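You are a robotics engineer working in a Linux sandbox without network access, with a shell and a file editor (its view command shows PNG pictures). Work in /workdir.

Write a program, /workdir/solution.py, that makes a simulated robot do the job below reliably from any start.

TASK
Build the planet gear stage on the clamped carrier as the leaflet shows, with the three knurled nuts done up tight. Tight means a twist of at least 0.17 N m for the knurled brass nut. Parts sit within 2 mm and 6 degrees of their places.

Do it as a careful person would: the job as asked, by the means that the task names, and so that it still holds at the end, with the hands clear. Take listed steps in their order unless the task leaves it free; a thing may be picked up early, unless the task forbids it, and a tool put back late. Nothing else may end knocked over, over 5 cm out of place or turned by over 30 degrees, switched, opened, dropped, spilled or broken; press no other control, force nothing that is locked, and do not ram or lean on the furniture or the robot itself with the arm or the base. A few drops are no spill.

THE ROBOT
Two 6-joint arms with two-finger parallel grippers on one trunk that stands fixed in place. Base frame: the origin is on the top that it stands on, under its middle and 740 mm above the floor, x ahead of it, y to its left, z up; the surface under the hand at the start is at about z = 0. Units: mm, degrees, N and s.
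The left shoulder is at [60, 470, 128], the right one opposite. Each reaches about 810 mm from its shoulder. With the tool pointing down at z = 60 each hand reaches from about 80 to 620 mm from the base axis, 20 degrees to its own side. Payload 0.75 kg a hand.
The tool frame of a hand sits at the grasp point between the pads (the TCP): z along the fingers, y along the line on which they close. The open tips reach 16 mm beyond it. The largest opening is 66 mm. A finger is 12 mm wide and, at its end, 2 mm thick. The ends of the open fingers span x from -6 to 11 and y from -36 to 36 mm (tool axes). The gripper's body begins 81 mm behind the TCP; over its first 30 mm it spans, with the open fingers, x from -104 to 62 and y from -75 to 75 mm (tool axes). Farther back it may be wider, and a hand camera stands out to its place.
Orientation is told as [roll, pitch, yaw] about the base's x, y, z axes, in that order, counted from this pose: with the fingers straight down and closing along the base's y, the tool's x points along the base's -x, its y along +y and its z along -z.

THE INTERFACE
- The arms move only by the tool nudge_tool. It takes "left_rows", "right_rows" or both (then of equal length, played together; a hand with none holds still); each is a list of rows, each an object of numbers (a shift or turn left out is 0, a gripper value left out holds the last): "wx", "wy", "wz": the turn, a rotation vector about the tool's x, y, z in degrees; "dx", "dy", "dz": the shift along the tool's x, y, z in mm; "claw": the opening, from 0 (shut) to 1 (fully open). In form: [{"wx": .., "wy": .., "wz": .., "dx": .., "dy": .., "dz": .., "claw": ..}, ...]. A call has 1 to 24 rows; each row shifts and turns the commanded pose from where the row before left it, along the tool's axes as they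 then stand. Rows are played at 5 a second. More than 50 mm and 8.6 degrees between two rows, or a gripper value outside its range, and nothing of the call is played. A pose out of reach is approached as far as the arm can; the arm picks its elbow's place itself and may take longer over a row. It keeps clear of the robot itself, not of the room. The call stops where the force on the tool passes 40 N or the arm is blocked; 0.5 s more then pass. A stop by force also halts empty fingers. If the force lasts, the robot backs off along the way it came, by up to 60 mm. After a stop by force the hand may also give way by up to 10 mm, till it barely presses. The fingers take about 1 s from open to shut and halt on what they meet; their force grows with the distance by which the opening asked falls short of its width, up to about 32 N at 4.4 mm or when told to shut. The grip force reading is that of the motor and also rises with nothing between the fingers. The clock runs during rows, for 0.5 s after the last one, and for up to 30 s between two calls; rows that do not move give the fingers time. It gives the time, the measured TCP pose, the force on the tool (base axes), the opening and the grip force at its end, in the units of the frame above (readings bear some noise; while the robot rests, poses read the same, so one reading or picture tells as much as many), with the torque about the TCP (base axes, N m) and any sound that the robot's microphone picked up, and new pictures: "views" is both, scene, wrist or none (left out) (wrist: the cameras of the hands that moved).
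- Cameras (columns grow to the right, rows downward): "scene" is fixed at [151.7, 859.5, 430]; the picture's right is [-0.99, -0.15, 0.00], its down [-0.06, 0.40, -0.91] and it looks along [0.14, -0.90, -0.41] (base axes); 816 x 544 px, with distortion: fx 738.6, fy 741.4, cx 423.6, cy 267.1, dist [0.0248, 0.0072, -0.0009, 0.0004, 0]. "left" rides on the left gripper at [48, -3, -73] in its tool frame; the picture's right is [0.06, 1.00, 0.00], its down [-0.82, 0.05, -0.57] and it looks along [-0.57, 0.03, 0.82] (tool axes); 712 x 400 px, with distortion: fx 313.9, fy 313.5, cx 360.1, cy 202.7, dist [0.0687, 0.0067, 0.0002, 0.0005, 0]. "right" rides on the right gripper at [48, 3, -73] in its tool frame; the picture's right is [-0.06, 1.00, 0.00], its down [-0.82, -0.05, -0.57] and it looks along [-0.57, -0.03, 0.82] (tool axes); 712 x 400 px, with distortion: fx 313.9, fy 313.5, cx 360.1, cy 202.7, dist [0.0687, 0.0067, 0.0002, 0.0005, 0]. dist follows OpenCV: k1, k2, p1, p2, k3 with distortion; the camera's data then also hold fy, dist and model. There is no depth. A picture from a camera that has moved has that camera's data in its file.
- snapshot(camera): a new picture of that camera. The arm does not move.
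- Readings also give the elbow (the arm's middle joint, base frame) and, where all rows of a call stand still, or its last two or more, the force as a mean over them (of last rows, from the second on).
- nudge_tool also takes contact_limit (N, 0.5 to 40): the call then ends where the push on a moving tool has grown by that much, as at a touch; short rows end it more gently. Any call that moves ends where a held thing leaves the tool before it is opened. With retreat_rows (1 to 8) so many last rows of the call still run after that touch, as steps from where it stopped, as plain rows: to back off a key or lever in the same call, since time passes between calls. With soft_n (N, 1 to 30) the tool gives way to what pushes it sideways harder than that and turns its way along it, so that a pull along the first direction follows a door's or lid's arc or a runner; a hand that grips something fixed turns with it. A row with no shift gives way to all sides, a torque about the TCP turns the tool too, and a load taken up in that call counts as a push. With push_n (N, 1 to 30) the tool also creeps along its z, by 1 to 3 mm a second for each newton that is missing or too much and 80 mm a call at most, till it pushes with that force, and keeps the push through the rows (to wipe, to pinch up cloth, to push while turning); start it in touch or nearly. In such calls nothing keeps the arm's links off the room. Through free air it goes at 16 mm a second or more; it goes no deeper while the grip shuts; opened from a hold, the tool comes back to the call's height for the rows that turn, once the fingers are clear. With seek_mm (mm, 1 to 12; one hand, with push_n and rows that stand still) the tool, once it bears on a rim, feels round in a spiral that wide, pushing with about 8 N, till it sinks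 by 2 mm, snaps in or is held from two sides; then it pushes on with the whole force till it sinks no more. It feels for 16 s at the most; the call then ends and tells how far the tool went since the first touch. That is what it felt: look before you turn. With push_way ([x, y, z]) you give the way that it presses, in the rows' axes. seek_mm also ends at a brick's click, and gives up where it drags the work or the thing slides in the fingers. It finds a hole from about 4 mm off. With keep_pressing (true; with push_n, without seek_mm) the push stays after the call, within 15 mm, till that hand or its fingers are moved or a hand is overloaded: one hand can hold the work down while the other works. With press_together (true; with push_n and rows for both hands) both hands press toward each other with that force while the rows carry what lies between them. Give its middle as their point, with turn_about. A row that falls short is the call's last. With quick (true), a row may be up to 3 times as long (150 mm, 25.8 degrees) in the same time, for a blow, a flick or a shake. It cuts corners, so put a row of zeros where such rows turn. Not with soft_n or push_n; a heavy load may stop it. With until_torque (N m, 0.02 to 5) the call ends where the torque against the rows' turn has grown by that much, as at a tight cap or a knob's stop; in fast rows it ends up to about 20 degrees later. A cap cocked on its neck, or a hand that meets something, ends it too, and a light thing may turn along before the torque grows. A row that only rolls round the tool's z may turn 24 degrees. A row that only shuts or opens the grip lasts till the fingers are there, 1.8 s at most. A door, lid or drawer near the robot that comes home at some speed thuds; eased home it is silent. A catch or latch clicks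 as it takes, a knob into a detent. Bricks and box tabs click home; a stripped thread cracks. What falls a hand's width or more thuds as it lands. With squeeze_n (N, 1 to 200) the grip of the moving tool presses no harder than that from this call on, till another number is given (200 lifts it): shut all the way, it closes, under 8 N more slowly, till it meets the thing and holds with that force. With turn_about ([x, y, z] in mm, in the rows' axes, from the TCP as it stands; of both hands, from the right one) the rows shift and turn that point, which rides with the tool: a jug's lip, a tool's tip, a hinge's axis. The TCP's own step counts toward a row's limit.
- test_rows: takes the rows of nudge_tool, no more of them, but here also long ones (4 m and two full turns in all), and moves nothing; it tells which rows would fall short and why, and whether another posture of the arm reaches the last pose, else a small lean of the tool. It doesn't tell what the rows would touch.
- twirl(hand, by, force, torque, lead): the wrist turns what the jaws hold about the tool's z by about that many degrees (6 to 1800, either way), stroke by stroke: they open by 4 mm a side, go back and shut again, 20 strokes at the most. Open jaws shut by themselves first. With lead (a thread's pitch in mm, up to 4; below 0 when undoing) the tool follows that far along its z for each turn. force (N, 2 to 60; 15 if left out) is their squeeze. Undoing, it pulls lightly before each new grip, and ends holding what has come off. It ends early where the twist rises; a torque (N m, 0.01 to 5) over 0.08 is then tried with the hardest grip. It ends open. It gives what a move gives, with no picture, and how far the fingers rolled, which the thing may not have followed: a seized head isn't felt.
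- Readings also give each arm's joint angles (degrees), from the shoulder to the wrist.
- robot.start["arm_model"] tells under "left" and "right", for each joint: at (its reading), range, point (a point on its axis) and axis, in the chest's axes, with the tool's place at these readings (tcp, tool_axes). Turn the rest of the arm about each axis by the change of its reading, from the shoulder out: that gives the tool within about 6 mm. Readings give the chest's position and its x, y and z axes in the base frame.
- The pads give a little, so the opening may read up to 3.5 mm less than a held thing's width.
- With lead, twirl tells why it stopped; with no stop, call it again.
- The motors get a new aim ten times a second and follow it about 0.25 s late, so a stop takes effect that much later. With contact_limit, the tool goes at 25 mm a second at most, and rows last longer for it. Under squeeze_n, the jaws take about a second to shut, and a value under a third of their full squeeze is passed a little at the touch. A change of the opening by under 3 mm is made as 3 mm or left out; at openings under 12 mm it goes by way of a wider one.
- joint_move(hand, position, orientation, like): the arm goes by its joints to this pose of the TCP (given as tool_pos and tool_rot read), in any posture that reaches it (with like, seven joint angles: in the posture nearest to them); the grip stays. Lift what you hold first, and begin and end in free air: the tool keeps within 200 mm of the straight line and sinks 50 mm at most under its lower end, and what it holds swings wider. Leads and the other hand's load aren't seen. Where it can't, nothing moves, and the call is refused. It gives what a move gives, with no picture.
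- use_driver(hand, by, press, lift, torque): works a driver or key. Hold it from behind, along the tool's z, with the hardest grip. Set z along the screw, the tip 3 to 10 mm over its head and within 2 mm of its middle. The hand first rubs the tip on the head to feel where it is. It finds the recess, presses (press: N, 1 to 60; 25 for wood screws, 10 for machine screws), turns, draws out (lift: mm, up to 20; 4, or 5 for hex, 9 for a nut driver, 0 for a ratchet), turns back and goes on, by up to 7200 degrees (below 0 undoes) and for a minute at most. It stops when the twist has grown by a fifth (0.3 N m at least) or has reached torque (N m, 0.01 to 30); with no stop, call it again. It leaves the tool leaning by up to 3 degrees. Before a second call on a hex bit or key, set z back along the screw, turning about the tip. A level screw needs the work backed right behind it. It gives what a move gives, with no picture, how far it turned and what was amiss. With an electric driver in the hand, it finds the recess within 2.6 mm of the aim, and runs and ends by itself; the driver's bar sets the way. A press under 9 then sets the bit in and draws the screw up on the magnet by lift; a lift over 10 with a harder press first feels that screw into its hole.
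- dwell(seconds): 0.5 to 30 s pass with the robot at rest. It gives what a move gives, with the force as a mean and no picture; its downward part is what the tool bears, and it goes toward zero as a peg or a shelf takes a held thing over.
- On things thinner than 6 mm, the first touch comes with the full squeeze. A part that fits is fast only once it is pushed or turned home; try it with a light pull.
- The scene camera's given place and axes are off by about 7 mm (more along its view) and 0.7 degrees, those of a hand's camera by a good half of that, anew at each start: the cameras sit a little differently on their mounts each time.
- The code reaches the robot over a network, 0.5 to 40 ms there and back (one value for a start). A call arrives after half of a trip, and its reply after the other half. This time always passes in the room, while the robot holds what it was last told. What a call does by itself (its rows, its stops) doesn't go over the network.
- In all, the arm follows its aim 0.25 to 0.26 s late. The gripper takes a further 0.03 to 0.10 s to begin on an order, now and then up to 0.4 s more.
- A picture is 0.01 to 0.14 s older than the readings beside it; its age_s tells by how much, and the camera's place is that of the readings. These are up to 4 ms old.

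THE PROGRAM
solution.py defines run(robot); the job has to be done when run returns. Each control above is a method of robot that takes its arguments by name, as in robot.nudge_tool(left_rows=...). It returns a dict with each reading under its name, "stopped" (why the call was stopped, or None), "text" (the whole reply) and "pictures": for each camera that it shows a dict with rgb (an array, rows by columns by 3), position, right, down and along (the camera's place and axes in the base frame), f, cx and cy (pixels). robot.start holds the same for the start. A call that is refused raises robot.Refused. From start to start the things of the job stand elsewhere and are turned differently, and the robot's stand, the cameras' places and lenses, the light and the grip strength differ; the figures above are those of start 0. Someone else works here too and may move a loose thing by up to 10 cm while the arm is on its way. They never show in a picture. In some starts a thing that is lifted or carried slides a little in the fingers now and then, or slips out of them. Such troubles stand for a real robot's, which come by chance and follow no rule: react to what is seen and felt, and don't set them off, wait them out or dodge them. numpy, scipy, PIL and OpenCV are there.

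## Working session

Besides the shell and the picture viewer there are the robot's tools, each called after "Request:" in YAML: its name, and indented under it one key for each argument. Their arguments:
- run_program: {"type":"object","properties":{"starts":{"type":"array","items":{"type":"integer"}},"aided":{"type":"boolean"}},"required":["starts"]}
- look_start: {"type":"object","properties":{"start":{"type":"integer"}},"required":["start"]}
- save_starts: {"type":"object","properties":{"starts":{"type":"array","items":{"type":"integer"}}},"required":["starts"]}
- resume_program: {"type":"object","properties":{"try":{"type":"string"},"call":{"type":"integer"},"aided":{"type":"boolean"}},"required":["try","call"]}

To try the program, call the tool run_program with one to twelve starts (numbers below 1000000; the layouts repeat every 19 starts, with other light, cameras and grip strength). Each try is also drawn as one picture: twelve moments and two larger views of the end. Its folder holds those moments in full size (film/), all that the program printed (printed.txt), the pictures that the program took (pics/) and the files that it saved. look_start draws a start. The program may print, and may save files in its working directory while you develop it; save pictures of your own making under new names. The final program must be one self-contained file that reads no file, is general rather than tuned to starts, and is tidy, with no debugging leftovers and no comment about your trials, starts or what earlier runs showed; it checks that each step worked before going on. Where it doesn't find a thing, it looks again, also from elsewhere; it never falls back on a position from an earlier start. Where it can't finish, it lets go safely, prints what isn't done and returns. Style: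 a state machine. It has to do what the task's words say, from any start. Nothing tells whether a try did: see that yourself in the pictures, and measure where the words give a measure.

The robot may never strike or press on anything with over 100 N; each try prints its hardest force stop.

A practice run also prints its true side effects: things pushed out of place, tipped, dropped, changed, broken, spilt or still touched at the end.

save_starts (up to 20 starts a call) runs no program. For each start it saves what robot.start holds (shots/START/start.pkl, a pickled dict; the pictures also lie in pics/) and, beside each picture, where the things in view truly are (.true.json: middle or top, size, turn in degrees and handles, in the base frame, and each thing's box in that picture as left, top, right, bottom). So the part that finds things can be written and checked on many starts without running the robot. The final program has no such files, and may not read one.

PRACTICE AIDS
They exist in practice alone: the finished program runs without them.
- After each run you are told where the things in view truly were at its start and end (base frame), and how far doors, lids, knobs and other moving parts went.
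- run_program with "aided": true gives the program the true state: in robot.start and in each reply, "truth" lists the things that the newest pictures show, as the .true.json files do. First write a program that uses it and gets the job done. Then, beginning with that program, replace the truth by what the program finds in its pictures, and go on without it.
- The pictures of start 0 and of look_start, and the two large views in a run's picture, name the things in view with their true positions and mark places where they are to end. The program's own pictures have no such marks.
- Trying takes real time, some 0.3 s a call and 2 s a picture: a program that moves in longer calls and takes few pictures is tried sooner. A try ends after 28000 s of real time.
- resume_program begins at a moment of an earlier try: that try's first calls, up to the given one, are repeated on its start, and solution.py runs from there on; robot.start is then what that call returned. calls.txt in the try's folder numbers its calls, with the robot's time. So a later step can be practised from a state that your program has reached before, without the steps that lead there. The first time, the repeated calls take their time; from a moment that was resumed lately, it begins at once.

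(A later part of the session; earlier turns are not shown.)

```bash
cd /workdir; ls; ls src dev tmp runs; wc -l src/*; cat mk.sh
```

```text
dev
mk.sh
old
pics
runs
shots
solution.py
src
start0
tmp
dev:
base.py
e1.py
e2.py
e3.py
e4.py
e5.py
e6.py
e7.py
e8.py
rec.py
resume.txt

runs:
002_start0
003_start0
003_start1
003_start10
003_start11
003_start14
003_start6
004_start0
004_start1
004_start10
004_start13
005_start0
005_start10
005_start13
005_start8
006_start0
006_start10
006_start13
006_start4
007_start0
007_start4
007_start6
007_start9
008_start0
008_start4
008_start6
008_start9
009_start10
009_start13
010_start19
010_start23
010_start25
010_start28
011_start23
012_start96
012_start97
013_start100
013_start102
013_start106
013_start108
013_start110
013_start112
013_start113
013_start98

src:
00_head.py
10_geometry.py
20_edges.py
30_fingers.py
40_shapes.py
45_spotting.py
50_kinematics.py
60_arm.py
65_plan.py

tmp:
a.png
arm1.py
arm2.py
armd.pkl
b.png
ba0.py
brief.py
bundle.py
cal0.pkl
cap.py
car.pkl
car.py
car2.pkl
car2.py
car3.pkl
car3.py
car4.py
car5.py
carfr.pkl
col.py
cover.py
data.py
det.py
det0.pkl
det1.pkl
detrep.py
ekf.py
fing.py
fing2.py
gos.pkl
gos.py
kin1.py
kp.py
lag.pkl
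lagfit.py
lagplot.py
lay.py
lg.py
lib.py
m1.png
m2.png
mont.py
parts.py
replay.py
st.py
st2.py
st3.py
st4.py
sv.py
t1.py
t2.py
trk.pkl
v1.py
v2.py
v3.py
    9 src/00_head.py
   82 src/10_geometry.py
  270 src/20_edges.py
   57 src/30_fingers.py
  112 src/40_shapes.py
  101 src/45_spotting.py
  146 src/50_kinematics.py
  234 src/60_arm.py
   36 src/65_plan.py
 1047 total
#!/bin/sh
# usage: mk.sh devfile...  (dev build) 
cd /workdir && cat src/[0-9]*.py "$@" > solution.py && python -c "import ast;ast.parse(open('solution.py').read())"
```

```bash
cd /workdir; cat src/00_head* src/10_geometry* src/20_edges*
```

```text
"""Builds the planet gear stage on the clamped carrier."""

from dataclasses import dataclass
from functools import cached_property

import cv2
import numpy as np
from scipy.spatial.transform import Rotation

# ---------------------------------------------------------------- geometry (mm, degrees)

UP = np.array([0.0, 0.0, 1.0])
TOOL_DOWN = np.diag([-1.0, 1.0, -1.0])


def rot(vector):
    """Rotation matrix of a rotation vector."""
    return cv2.Rodrigues(np.radians(np.asarray(vector, float)))[0]


def rotvec(matrix):
    """Rotation vector of a rotation matrix or a pose."""
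    return Rotation.from_matrix(matrix[:3, :3]).as_rotvec(degrees=True)


def pose(rotation=None, position=(0, 0, 0)):
    out = np.eye(4)
    if rotation is not None:
        out[:3, :3] = rotation
    out[:3, 3] = position
    return out


def upright(x, y, z=0.0, yaw=0.0):
    return pose(rot([0, 0, yaw]), [x, y, z])


def shifted(frame, by):
    return pose(frame[:3, :3], frame[:3, 3] + by)


def stepped(frame, step):
    """The pose after a shift and a turn about its own origin, both in the outer axes."""
    return pose(rot(step[3:]) @ frame[:3, :3], frame[:3, 3] + step[:3])


def step_between(a, b):
    """The step that takes pose a to pose b."""
    return np.r_[b[:3, 3] - a[:3, 3], rotvec(b[:3, :3] @ a[:3, :3].T)]


def inverse(frame):
    return pose(frame[:3, :3].T, -frame[:3, :3].T @ frame[:3, 3])


def apply(frame, points):
    return np.asarray(points, float) @ frame[:3, :3].T + frame[:3, 3]


def polar(radius, angle):
    return radius * np.array([np.cos(np.radians(angle)), np.sin(np.radians(angle))])


def bearing_of(vector):
    return np.degrees(np.arctan2(vector[1], vector[0]))


def yaw_of(frame):
    return bearing_of(frame[:2, 0])


def tilt_of(frame):
    return np.degrees(np.arccos(np.clip(frame[2, 2], -1, 1)))


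def wrap(angle, period=360.0):
    return (angle + period / 2) % period - period / 2


def norm(vector):
    return float(np.linalg.norm(vector))


def dot(a, b):
    return (a * b).sum(-1)


def unit(vectors):
    return vectors / (np.linalg.norm(vectors, axis=-1, keepdims=True) + 1e-12)


# ---------------------------------------------------------------- pictures and edge fitting

class Shape:
    """Edges of a thing in its own frame, and the upright tubes that make it opaque.

    rims: (x, y, radius, z, arc, weight), where arc says which half shows as an edge.
    sides: (x, y, radius, z0, z1, weight), the outlines of upright cylinders.
    lines: (from, to, facing, weight), seen only from the side that facing points to.
    tubes: (x, y, inner radius, outer radius, z0, z1).
    """

    ALL, NEAR, FAR = 0, 1, -1

    def __init__(self, rims=(), sides=(), lines=(), tubes=()):
        self.rims, self.sides, self.lines = list(rims), list(sides), list(lines)
        self.tubes = np.array(list(tubes), float).reshape(-1, 6)

    def moved(self, x, y, z, yaw=0.0):
        frame = upright(x, y, z, yaw)

        def xy(item):
            return tuple(apply(frame, [item[0], item[1], 0])[:2])

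        return Shape([(*xy(r), r[2], r[3] + z, *r[4:]) for r in self.rims],
                     [(*xy(s), s[2], s[3] + z, s[4] + z, s[5]) for s in self.sides],
                     [(apply(frame, a), apply(frame, b), frame[:3, :3] @ n, w) for a, b, n, w in self.lines],
                     [(*xy(t), t[2], t[3], t[4] + z, t[5] + z) for t in self.tubes])

    def __add__(self, other):
        return Shape(self.rims + other.rims, self.sides + other.sides, self.lines + other.lines,
                     np.vstack([self.tubes, other.tubes]))

    def samples(self, eye, spacing):
        """Points, tangents and weights along the edges, for a camera at eye."""
        out = []
        for x, y, radius, z, arc, weight in self.rims:
            angles = np.linspace(0, 2 * np.pi, max(12, int(6.3 * radius / spacing)), endpoint=False)
            outward = np.c_[np.cos(angles), np.sin(angles), 0 * angles]
            if arc:
                outward = outward[arc * outward[:, :2] @ unit(eye[:2] - (x, y)) > -0.1]
            out.append((outward * radius + (x, y, z), np.cross(UP, outward), weight))
        lines = [(a, b, weight) for a, b, facing, weight in self.lines if np.dot(facing, eye - a) >= 0]
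        for x, y, radius, z0, z1, weight in self.sides:
            away = eye[:2] - (x, y)
            if norm(away) > 1.2 * radius:
                half = np.degrees(np.arccos(radius / norm(away)))
                for sign in (-1, 1):
                    foot = polar(radius, bearing_of(away) + sign * half) + (x, y)
                    lines.append(((*foot, z0), (*foot, z1), weight))
        for a, b, weight in lines:
            along = np.subtract(b, a)
            count = max(2, int(norm(along) / spacing))
            shares = (np.arange(count)[:, None] + 0.5) / count
            out.append((a + shares * along, np.tile(unit(along), (count, 1)), weight))
        return (np.vstack([o[0] for o in out]), np.vstack([o[1] for o in out]),
                np.concatenate([np.full(len(o[0]), float(o[2])) for o in out]))

    def hides(self, points, eye, margin=-0.25):
        """Which of the points lie behind a tube, grown by margin, for a camera at eye."""
        hidden = np.zeros(len(points), bool)
        ray = eye - points
        rise = np.where(abs(ray[:, 2]) < 1e-6, 1e-6, ray[:, 2])
        flat = (ray[:, :2] ** 2).sum(1) + 1e-9
        for x, y, inner, outer, z0, z1 in self.tubes:
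            a, b = (z0 - margin - points[:, 2]) / rise, (z1 + margin - points[:, 2]) / rise
            enter, leave = np.maximum(np.minimum(a, b), 0), np.minimum(np.maximum(a, b), 1)
            start = points[:, :2] - (x, y)
            closest = np.clip(-(start * ray[:, :2]).sum(1) / flat, enter, leave)
            near, first, last = (np.linalg.norm(start + t[:, None] * ray[:, :2], axis=1)
                                 for t in (closest, enter, leave))
            hidden |= (leave > enter) & (near < outer + margin) & (np.maximum(first, last) > inner - margin)
        return hidden

    def gap(self, points):
        """How near the points come to a tube."""
        x, y, inner, outer, z0, z1 = self.tubes.T[:, :, None]
        radius = np.hypot(points[:, 0] - x, points[:, 1] - y)
        aside = np.maximum(radius - outer, np.where(inner > 0, inner - radius, -99))
        over = np.maximum(points[:, 2] - z1, z0 - points[:, 2])
        apart = np.hypot(np.maximum(aside, 0), np.maximum(over, 0)) + np.minimum(np.maximum(aside, over), 0)
        return float(apart.min(initial=99))


@dataclass
class Fit:
    pose: np.ndarray
    score: float          # share of the visible edge points that lie on an edge of the picture
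    count: int            # number of visible edge points
    info: np.ndarray      # what the edges alone tell about a step of the pose


class View:
    """A picture, the pose of its camera, and the pixels that the fingers leave free."""

    def __init__(self, picture):
        self.rgb = picture['rgb'].astype(np.float32)
        self.focal = np.array([picture['f'], picture.get('fy', picture['f'])])
        self.centre = np.array([picture['cx'], picture['cy']])
        self.dist = np.array(picture.get('dist', np.zeros(5)), float)
        axes = np.array([picture['right'], picture['down'], picture['along']]).T
        self.camera = pose(Rotation.from_matrix(axes).as_matrix(), picture['position'])
        self.free = np.ones(self.rgb.shape[:2], bool)
        self.smooth = cv2.GaussianBlur(self.rgb, (0, 0), 0.7)

    @property
    def eye(self):
        return self.camera[:3, 3]

    def project(self, points):
        local = apply(inverse(self.camera), points)
        flat = local[..., :2] / np.maximum(local[..., 2:], 1.0)
        x, y = flat[..., 0], flat[..., 1]
        r2 = np.minimum(x * x + y * y, 4.0)
        k1, k2, p1, p2, k3 = self.dist
        gain = 1 + r2 * (k1 + r2 * (k2 + r2 * k3))
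        bent = np.stack([x * gain + 2 * p1 * x * y + p2 * (r2 + 2 * x * x),
                         y * gain + 2 * p2 * x * y + p1 * (r2 + 2 * y * y)], -1)
        return bent * self.focal + self.centre

    def rays(self, pixels):
        lens = np.array([[self.focal[0], 0, self.centre[0]], [0, self.focal[1], self.centre[1]], [0, 0, 1]])
        flat = cv2.undistortPoints(np.array(pixels, float).reshape(-1, 1, 2), lens, self.dist).reshape(-1, 2)
        return np.c_[flat, np.ones(len(flat))] @ self.camera[:3, :3].T

    def on_level(self, pixels, z):
        """Where the rays through the pixels meet the level z."""
        rays = self.rays(pixels)
        return self.eye + rays * ((z - self.eye[2]) / np.minimum(rays[:, 2:], -0.05))

    def shows(self, pixels, border=3):
        height, width = self.free.shape
        u, v = np.round(pixels).astype(int).T
        inside = (u >= border) & (u < width - border) & (v >= border) & (v < height - border)
        return inside & self.free[np.clip(v, 0, height - 1), np.clip(u, 0, width - 1)]

    def edges(self, shape, frame, cover=(), pitch=3.0):
        """The shape's visible edge points, their tangents and weights, about pitch pixels apart.

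        cover lists the (shape, pose) pairs of other things that may be in the way.
        """
        eye = apply(inverse(frame), self.eye)
        points, tangents, weights = shape.samples(eye, pitch * norm(eye) / self.focal[0])
        world = apply(frame, points)
        keep = self.shows(self.project(world))
        keep[keep] = ~shape.hides(points[keep], eye)
        for other, other_frame in cover:
            back = inverse(other_frame)
            keep[keep] = ~other.hides(apply(back, world[keep]), apply(back, self.eye), 0.7)
        return points[keep], tangents[keep], weights[keep]

    def normals(self, frame, points, tangents):
        """The pixels of edge points and the edges' normals there."""
        pixels = self.project(apply(frame, points))
        along = unit(self.project(apply(frame, points + 0.1 * tangents)) - pixels)
        return pixels, along[:, ::-1] * (1, -1)

    def nearest_edges(self, pixels, normals, reach):
        """Offset along each normal to the likeliest edge within reach, and that edge's contrast."""
        offsets = np.arange(-np.ceil(reach) - 1, np.ceil(reach) + 1.1, 0.5)
        grid = (pixels[:, None] + offsets[:, None] * normals[:, None]).astype(np.float32)
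        aside = (0.8 * normals[:, None, ::-1] * (1, -1)).astype(np.float32)
        profile = sum(cv2.remap(self.smooth, grid + side * aside, None, cv2.INTER_CUBIC,
                                borderMode=cv2.BORDER_REPLICATE) for side in (-1, 1)) / 2
        slope = np.linalg.norm(profile[:, 2:] - profile[:, :-2], axis=2)
        before, here, after = slope[:, :-2], slope[:, 1:-1], slope[:, 2:]
        contrast = here / (profile[:, 2:-2].mean(2) + 40)
        merit = np.sqrt(contrast) * np.exp(-(offsets[2:-2] / reach) ** 2) * (here >= before) * (here > after)
        at = np.arange(len(pixels)), merit.argmax(1)
        fine = 0.25 * (before[at] - after[at]) / np.minimum(before[at] - 2 * here[at] + after[at], -1e-6)
        return offsets[2:-2][at[1]] + np.clip(fine, -0.25, 0.25), contrast[at] * (merit[at] > 0)

    def match(self, frame, points, tangents, weights, reach):
        """Offsets to the picture's edges, their robust weights, and their rates of change with a step."""
        pixels, normals = self.normals(frame, points, tangents)
        offsets, contrast = self.nearest_edges(pixels, normals, reach)
        trust = weights * np.clip(contrast / 0.08 - 0.25, 0, 1) / (1 + (offsets / (0.4 * reach)) ** 2) ** 2
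        world = apply(frame, points)
        shift = np.stack([((self.project(world + 0.1 * axis) - pixels) * normals).sum(1) * 10
                          for axis in np.eye(3)], 1)
        return offsets, trust, np.c_[shift, np.radians(np.cross(world - frame[:3, 3], shift))]

    def fit(self, shape, frame, spread, cover=(), reaches=(4, 3, 2, 1.5, 1.5), prior=None):
        """Pose of the shape that lays its edges on the picture's, starting at frame.

        spread gives how far the pose may lie from the prior (frame, if left out): six standard
        deviations or their covariance.
        """
        prior = frame if prior is None else prior
        spread = np.asarray(spread, float)
        stiffness = np.linalg.inv(spread if spread.ndim == 2 else np.diag(spread ** 2))
        for reach in reaches:
            points, tangents, weights = self.edges(shape, frame, cover)
            if len(points) < 8:
                return Fit(frame, 0.0, len(points), np.zeros((6, 6)))
            for _ in range(2):
                offsets, trust, rates = self.match(frame, points, tangents, weights, reach)
                weighted = rates.T * trust * (1.5 / reach) ** 2
                info = weighted @ rates
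                pull = weighted @ offsets + stiffness @ step_between(frame, prior)
                frame = stepped(frame, np.linalg.solve(info + stiffness, pull))
        return Fit(frame, float(trust.sum() / weights.sum()), len(points), info)

    def find(self, shape, frame, spread, cover=()):
        """Like fit, for a shape that may lie many pixels from where frame puts it."""
        sight = unit(frame[:3, 3] - self.eye)
        deep = np.sqrt(sight @ spread[:3, :3] @ sight)
        radius = 2 + 3 * np.sqrt(np.linalg.eigvalsh(spread[:3, :3])[-1])
        starts = [self.search(shape, shifted(frame, depth * sight), radius, cover)
                  for depth in ((-1.3 * deep, 0, 1.3 * deep) if deep > 4 else (0,))]
        if abs(self.project(starts[0][:3, 3]) - self.project(frame[:3, 3])).max() > 2:
            starts.append(frame)
        reaches = (9, 7, 5, 4, 3, 2, 2) if radius > 12 else (5, 3, 2, 2)
        return max((self.fit(shape, start, spread, cover, reaches, frame) for start in starts),
                   key=lambda fit: fit.score)

    def search(self, shape, frame, radius, cover=()):
        """The frame, shifted across the line of sight by up to radius mm to where its edges fit best."""
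        points, tangents, weights = self.edges(shape, frame, cover, pitch=4.0)
        if len(points) < 8:
            return frame
        middle = apply(frame, points.mean(0))
        depth = (middle - self.eye) @ self.camera[:3, 2]
        span = int(np.ceil(radius * self.focal[0] / depth))
        pixels, normals = self.normals(frame, points, tangents)
        ways = np.round(bearing_of(normals.T) / 22.5).astype(int) % 8
        maps = np.pad(self.edge_maps, ((0, 0), (span, span), (span, span)), constant_values=0.15)
        votes = np.zeros((2 * span + 1, 2 * span + 1), np.float32)
        for (u, v), way, weight in zip(np.round(pixels).astype(int), ways, weights):
            votes += weight * maps[way, v:v + 2 * span + 1, u:u + 2 * span + 1]
        best = np.array(np.unravel_index(votes.argmax(), votes.shape))[::-1] - span
        return shifted(frame, self.eye + depth * self.rays(self.project(middle) + best)[0] - middle)

    @cached_property
    def edge_maps(self):
        """For eight directions, how clearly each pixel lies on an edge across that direction."""
        image = cv2.GaussianBlur(self.rgb, (0, 0), 1.2)
        light = image.mean(2, keepdims=True) + 40
        gx, gy = (cv2.Sobel(image, -1, *order, scale=0.125) / light for order in ((1, 0), (0, 1)))
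        xx, xy, yy = (gx * gx).sum(2), (gx * gy).sum(2), (gy * gy).sum(2)
        total = xx + yy + 1e-9
        strength = np.clip(np.sqrt(total) / 0.08 - 0.15, 0, 1)
        maps = []
        for way in range(8):
            c, s = polar(1, 22.5 * way).astype(np.float32)
            maps.append(np.where(self.free, strength * ((c * c * xx + 2 * c * s * xy + s * s * yy) / total) ** 3, 0.15))
        return np.array(maps, np.float32)

    @cached_property
    def tint(self):
        """Redness, blueness and brightness (logarithms), each counted from that of the green table nearby."""
        logs = np.log(cv2.GaussianBlur(self.rgb, (0, 0), 1.0) + 4)
        tint = np.dstack([logs[..., 0] - logs[..., 1], logs[..., 2] - logs[..., 1], logs[..., 1]])
        green = (tint[..., 0] < -0.18) & (tint[..., 1] < 0.05) & (tint[..., 2] > 4.0) & self.free
        tint -= np.median(tint[green] if green.sum() > 500 else tint.reshape(-1, 3), axis=0)
        plain = ((abs(tint) < (0.12, 0.12, 0.7)).all(2) & self.free).astype(np.float32)
        return tint - cv2.blur(tint * plain[..., None], (61, 61)) / (cv2.blur(plain, (61, 61))[..., None] + 0.02)

    @cached_property
    def marked(self):
        """The pixels that have not the table's colour."""
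        return (self.tint[..., 0] > 0.12) | (abs(self.tint[..., 1]) > 0.2)

    def silhouette(self, hoops, frame):
        """The pixels that a body covers; hoops lists the points of each of its convex pieces."""
        mask = np.zeros(self.free.shape, np.uint8)
        for pixels in self.project(apply(frame, hoops)):
            cv2.fillConvexPoly(mask, cv2.convexHull(np.round(pixels * 8).astype(np.int32)), 1, shift=3)
        return mask
```

```bash
cd /workdir; cat src/30_* src/40_* src/45_*
```

```text
# ---------------------------------------------------------------- the fingers (tool axes)

FULL_OPENING = 66.0
TIP = 16.0                                  # how far the fingertips reach beyond the TCP
TIP_FRONT, TIP_BACK = 8.4, -1.45            # where a fingertip's end lies along x
FRONT_EDGE = np.array([0.201, 0.436, -1.0])
BACK_EDGE = np.array([-0.362, 0.101, -1.0])


def finger_corners(opening):
    """Outer front, inner front and inner back corner of the fingertip on the +y side."""
    y = opening / 2 - 0.04
    return np.array([[TIP_FRONT, y + 1.96, TIP], [TIP_FRONT, y, TIP], [TIP_BACK, y, TIP]])


def finger_shape(opening):
    outer, front, back = finger_corners(opening)
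    edges = [(front - (1, 0, 0), back + (1, 0, 0), 2), (back + 2 * BACK_EDGE, back + 38 * BACK_EDGE, 1),
             (outer + 2 * FRONT_EDGE, outer + 36 * FRONT_EDGE, 1)]
    return Shape(lines=[(a * (1, side, 1), b * (1, side, 1), np.zeros(3), weight)
                        for side in (-1, 1) for a, b, weight in edges])


def finger_points(opening):
    """Points all over the lower part of both fingers."""
    outer, front, back = finger_corners(opening)
    sections = []
    for height in (0, 3, 6, 10, 14, 19, 25, 32, 43):
        a, b = outer + height * FRONT_EDGE, back + height * BACK_EDGE
        sections += [np.linspace(a, (b[0], a[1], a[2]), 4), np.linspace((a[0], b[1], a[2]), b, 4)]
    return np.vstack([np.vstack(sections) * (1, side, 1) for side in (-1, 1)])


def blank_fingers(view, tool, opening):
    """Marks the pixels of the view that the fingers cover."""
    outer, front, back = finger_corners(opening)
    root = outer + 43 * FRONT_EDGE
    outline = np.vstack([np.linspace(root + (0, 75, 0), root, 6), np.linspace(root, outer, 6), [front],
                         np.linspace(back, back + 75 * BACK_EDGE, 8)])
    covered = np.zeros(view.free.shape, np.uint8)
    for side in (-1, 1):
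        pixels = view.project(apply(tool, outline * (1, side, 1)))
        pixels = np.vstack([pixels, [pixels[-1, 0], 1000], [pixels[0, 0], 1000]])
        cv2.fillPoly(covered, [np.round(pixels).astype(np.int32)], 1)
    view.free &= cv2.dilate(covered, np.ones((7, 7), np.uint8)) == 0


def camera_mount(view, tool, opening):
    """The camera's true pose in the tool's axes, from the fingers in its picture, and the fit's score."""
    shape = finger_shape(opening)
    fits = [view.fit(shape, view.search(shape, shifted(tool, depth * view.camera[:3, 2]), 14),
                     [5, 5, 5, 0.25, 0.25, 0.25], reaches=(6, 4, 3, 2, 1.5, 1.5), prior=tool)
            for depth in np.arange(-18, 19, 3)]
    best = max(fits, key=lambda fit: fit.score)
    return inverse(best.pose) @ view.camera, best.score


# ---------------------------------------------------------------- the carrier and the parts

DISC = 24.0                                   # height of the carrier's disc over the table
PIN_ANGLES, PIN_CIRCLE = (0, 120, 240), 27.0
STUD_ANGLES, STUD_CIRCLE = (60, 180, 300), 28.95
ALL, NEAR, FAR = Shape.ALL, Shape.NEAR, Shape.FAR


def carrier_shape():
    """The carrier, about the point of the table under its middle; x points at a pin's hole."""
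    rims = [(0, 0, 57.25, DISC, ALL, 1), (0, 0, 5.28, DISC - 0.6, ALL, 1.5)]
    sides, lines, tubes = [], [], [(0, 0, 0, 56.5, 10, DISC - 1)]
    for pin, stud in zip(PIN_ANGLES, STUD_ANGLES):
        rims.append((*polar(PIN_CIRCLE, pin), 5.25, DISC - 0.6, ALL, 1.5))
        x, y = polar(STUD_CIRCLE, stud)
        rims += [(x, y, 5.85, DISC, NEAR, 0.7), (x, y, 6.0, DISC + 19.5, ALL, 0.5), (x, y, 2.85, DISC + 38.8, FAR, 0.5)]
        sides += [(x, y, 5.85, DISC + 1, DISC + 18, 0.7), (x, y, 3.0, DISC + 21, DISC + 38, 0.7)]
        tubes += [(x, y, 0, 5.8, DISC, DISC + 19.5), (x, y, 0, 2.85, DISC, DISC + 38.8)]
    for a in (-1, 1):
        lines.append(((62.9 * a, -82, 10.2), (62.9 * a, 82, 10.2), (-a, 0, 0), 0.7))
        tubes += [(0, a * y, 0, 12, 10, 22) for y in (60, 72, 80)]
        for b in (-1, 1):
            lines.append(((14 * b, 90.6 * a, 10.2), (55 * b, 90.6 * a, 10.2), (0, -a, 0), 0.7))
            rims += [(51.7 * a, 79.6 * b, 4.3, 13.6, FAR, 0.7), (51.7 * a, 79.6 * b, 4.3, 10.4, NEAR, 0.7)]
    return Shape(rims, sides, lines, tubes)


CARRIER = carrier_shape()


def turned(rims, sides, tubes):
    """A shape made of circles, cylinders and tubes about one axis."""
    return Shape([(0, 0, *rim) for rim in rims], [(0, 0, *side) for side in sides], (),
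                 [(0, 0, *tube) for tube in tubes])


STEEL, BRONZE, BRASS = (0.25, 0.08), (0.8, -0.4), (0.45, -0.6)      # redness and blueness beside the table's


@dataclass(frozen=True, eq=False)
class Kind:
    name: str
    colour: tuple
    profile: tuple      # radius, lower and upper end of each cylinder of its body
    bore: float
    shape: Shape        # its edges as seen from above
    width: float        # between the fingers that hold it
    hold: float         # how far below its top the fingertips go
    tilts: tuple = (0,)     # how it can rest on the table
    period: float = 0       # the turn after which it fits again; 0 if any turn will do

    @property
    def height(self):
        return self.profile[-1][2]

    @property
    def radius(self):
        return max(radius for radius, _, _ in self.profile)

    @cached_property
    def outline(self):
        """Its plain edges, good from any side."""
        rims = [(radius, z, ALL, 0.7) for radius, *ends in self.profile for z in ends]
        rims += [(self.bore, z, ALL, 1) for z in (0, self.height) if self.bore]
        return turned(rims, [(radius, z0 + 0.5, z1 - 0.5, 1) for radius, z0, z1 in self.profile if z1 - z0 > 4],
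                      [(self.bore and self.bore + 0.3, radius - 0.2, z0 + 0.2, z1 - 0.2) for radius, z0, z1 in self.profile])

    @cached_property
    def hoops(self):
        """Points round both ends of each cylinder."""
        return np.array([[(*polar(radius, angle), z) for z in ends for angle in range(0, 360, 15)]
                         for radius, *ends in self.profile])

    def rest(self, tilt):
        """Its pose when it rests with its middle over the origin and its top end tilted towards x."""
        frame = pose(rot([0, tilt, 0])) @ pose(None, [0, 0, -self.height / 2])
        return shifted(frame, -UP * apply(frame, self.hoops)[..., 2].min())


PIN = Kind('pin', STEEL, ((5, 0, 39),), 0,
           turned([(3.8, 39, ALL, 1), (4.96, 37.7, NEAR, 1), (4.92, 0.5, NEAR, 0.7)], [(4.92, 2, 37, 0.7)],
                  [(0, 3.5, 0, 38.5), (0, 4.7, 2, 37)]), 10, 14, (0, 90))
BUSH = Kind('bush', BRONZE, ((10.9, 0, 2), (7.45, 2, 19)), 5.2,
            turned([(10.8, 1.6, ALL, 1), (7.42, 1.8, NEAR, 0.5), (6.85, 19, ALL, 0.7), (5.17, 18.9, ALL, 1)],
                   [(7.42, 3, 18, 1)], [(5.5, 7.1, 1, 18.3), (5.5, 10.3, 0, 1.2)]), 15, 10, (0, 101, 180))
PLANET = Kind('planet', STEEL, ((16.2, 0, 16),), 8,
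              turned([(12.58, 16, ALL, 1), (8.37, 16, NEAR, 1), (7.6, 15, FAR, 1), (7.85, 0, FAR, 0.4)], [],
                     [(8.6, 12, 0, 15.7), (8.6, 15, 1, 13)]), 33, 10, (0, 90))
RING = Kind('ring', STEEL, ((53, 0, 18),), 40.5,
            turned([(53, 18, ALL, 1), (52.9, 0, NEAR, 1), (44.8, 18, FAR, 0.3)], [(53, 1, 17, 1)],
                   [(45.5, 52.5, 0, 17.5), (41, 46, 1, 15)]), 12.5, 9)
SUN = Kind('sun', STEEL, ((5, 0, 10), (13, 10, 26.5), (7, 26.5, 38.5), (5, 38.5, 54)), 0,
           turned([(3.75, 54, ALL, 1), (4.96, 52.5, NEAR, 1), (7.0, 38.6, ALL, 1), (9.47, 26.8, ALL, 1),
                   (6.92, 26.8, NEAR, 1)], [(4.96, 40, 52, 0.7), (6.92, 28, 37, 0.7)],
                  [(0, 3.5, 0, 53.5), (0, 4.7, 0, 52), (0, 6.7, 10, 38), (0, 9.2, 10, 26.3), (0, 12, 11, 24)]),
           10, 12, (0, 90))
PLATE = Kind('plate', STEEL, ((37.8, 0, 8), (16.3, 8, 17)), 7.1,
             turned([(37.65, 8, ALL, 1), (37.8, 0, NEAR, 0.4), (16.4, 17, ALL, 0.7), (13.4, 16, ALL, 0.7),
                     (16.15, 8, NEAR, 0.7), (7.13, 9, ALL, 1)], [(16.15, 9, 16, 0.7)],
                    [(14, 15.7, 7, 16.5), (7.6, 37.2, 0, 7.6)])
             + Shape([(*polar(PIN_CIRCLE, angle), 5.4, 8, ALL, 1.5) for angle in PIN_ANGLES]
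                     + [(*polar(STUD_CIRCLE, angle), 3.6, 8, ALL, 1.5) for angle in STUD_ANGLES]), 32.5, 7, period=120)
BEARING = Kind('bearing', STEEL, ((13, 0, 8),), 5.2,
               turned([(12.93, 8, ALL, 1), (10.63, 8, ALL, 1), (7.58, 8, ALL, 1), (5.22, 8, ALL, 1)],
                      [(12.95, 0.5, 7, 0.4)], [(5.5, 12.6, 0, 7.7)]), 26, 5, (0, 90))
NUT = Kind('nut', BRASS, ((6.9, 0, 10.8), (12, 10.8, 22)), 3.4,
           turned([(11.65, 22, ALL, 1), (3.39, 22, ALL, 1.5), (12.0, 10.8, NEAR, 0.7), (6.9, 0, NEAR, 0.7)],
                  [(12.0, 11.5, 21, 0.7), (6.9, 0.5, 10, 0.7)], [(3.6, 11.4, 11, 21.7), (3.6, 6.6, 0, 11)]),
           24, 9, (0, 90, 180))
KINDS = (PIN, BUSH, PLANET, RING, SUN, PLATE, BEARING, NUT)


# ---------------------------------------------------------------- spotting loose parts

def grown(mask, pixels):
    disc = cv2.getStructuringElement(cv2.MORPH_ELLIPSE, (2 * pixels + 1, 2 * pixels + 1))
    return cv2.dilate(mask.astype(np.uint8), disc) > 0


@dataclass(eq=False)
class Part:
    """A loose part on the table; heading is where its top end points if it lies, else its turn."""

    kind: Kind
    tilt: float
    place: np.ndarray
    heading: float = 0.0
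    score: float = 0.0

    @property
    def frame(self):
        return upright(*self.place, 0, self.heading) @ self.kind.rest(self.tilt)

    @property
    def shape(self):
        return self.kind.outline if self.tilt else self.kind.shape

    @property
    def lying(self):
        return self.tilt % 180 != 0


def blobs(view):
    """The filled masks of the marked patches that lie wholly in the clear part of the picture."""
    marked = cv2.morphologyEx((view.marked & view.free).astype(np.uint8), cv2.MORPH_CLOSE, np.ones((3, 3)))
    rim = grown(~np.pad(view.free[1:-1, 1:-1], 1), 1)
    for contour in cv2.findContours(marked, cv2.RETR_CCOMP, cv2.CHAIN_APPROX_NONE)[0]:
        if cv2.contourArea(contour, oriented=True) < -8:
            blob = cv2.drawContours(np.zeros_like(marked), [contour], 0, 1, -1) > 0
            if not (blob & rim).any():
                yield blob


def guesses(view, blob, toppled):
    """The parts that could make a patch of this size and colour, roughly placed."""
    pixels = np.argwhere(blob)[:, ::-1]
    middle = pixels.mean(0)
    colour = np.median(view.tint[blob & view.marked][:, :2], axis=0)
    spots = view.on_level(pixels[::len(pixels) // 300 + 1], 10)[:, :2]
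    along = bearing_of(np.linalg.eigh(np.cov(spots.T))[1][:, 1])
    if norm(view.on_level(middle, 0)[0] - view.eye) > 600:
        return
    for kind in KINDS:
        if (kind.colour is STEEL) != (colour[0] - colour[1] < 0.45):
            continue
        for tilt in kind.tilts if toppled else (0,):
            face = kind.rest(tilt) @ [0, 0, kind.height / 2, 1]
            level = kind.height if kind.colour is STEEL and kind is not SUN and not tilt else face[2]
            part = Part(kind, tilt, view.on_level(middle, level + 5 * (kind is SUN))[0, :2])
            if not 0.1 < len(pixels) / max(view.silhouette(kind.hoops, part.frame).sum(), 1) < 1.7:
                continue
            turns = (0,) if not part.lying else range(0, 360 if len(kind.profile) > 1 else 180, 45)
            for turn in turns:
                yield Part(kind, tilt, part.place, (along + turn) * part.lying)


def agreement(view, part, blob):
    """How well the part's silhouette and colour account for a patch."""
    body = view.silhouette(part.kind.hoops, part.frame) > 0
    odd = blob | view.marked | (view.tint[..., 2] < -0.18)
    within = (blob & grown(body, 1)).sum() / blob.sum()
    filled = (odd & body).sum() / max(body.sum(), 1)
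    off_colour = norm(np.median(view.tint[blob & view.marked][:, :2], axis=0) - part.kind.colour)
    return within ** 2 * filled * np.exp(-(off_colour / 0.7) ** 2)


def settle(view, part, leeway):
    """Shifts and turns the part on the table to where its edges fit the picture; gives the fit."""
    middle = pose(None, [0, 0, part.kind.height / 2])
    shape, frame = part.shape.moved(0, 0, -part.kind.height / 2), part.frame @ middle
    spread = [leeway, leeway, 2, 1, 1, 15 if part.lying else 3]
    starts = [view.search(shape, frame, 1.5 * leeway)]
    if part.kind.period:
        frame = view.fit(part.kind.outline.moved(0, 0, -part.kind.height / 2), frame, spread).pose
        starts = [frame @ upright(0, 0, 0, turn) for turn in np.arange(0, part.kind.period, 10)]
    fit = max((view.fit(shape, start, spread, reaches=(3, 2, 2)) for start in starts), key=lambda fit: fit.score)
    part.place = fit.pose[:2, 3]
    part.heading = bearing_of(fit.pose[:2, 2]) if part.lying else yaw_of(fit.pose) * bool(part.kind.period)
    return fit


def spot_parts(view, toppled):
    """The loose parts that the view shows whole; with toppled, also those that don't stand upright."""
    found = []
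    for blob in blobs(view):
        parts = sorted(guesses(view, blob, toppled), key=lambda part: -agreement(view, part, blob))[:6]
        for part in parts:
            part.score = np.sqrt(settle(view, part, 4).score) * agreement(view, part, blob)
        if parts:
            found.append(max(parts, key=lambda part: part.score))
    return found
```

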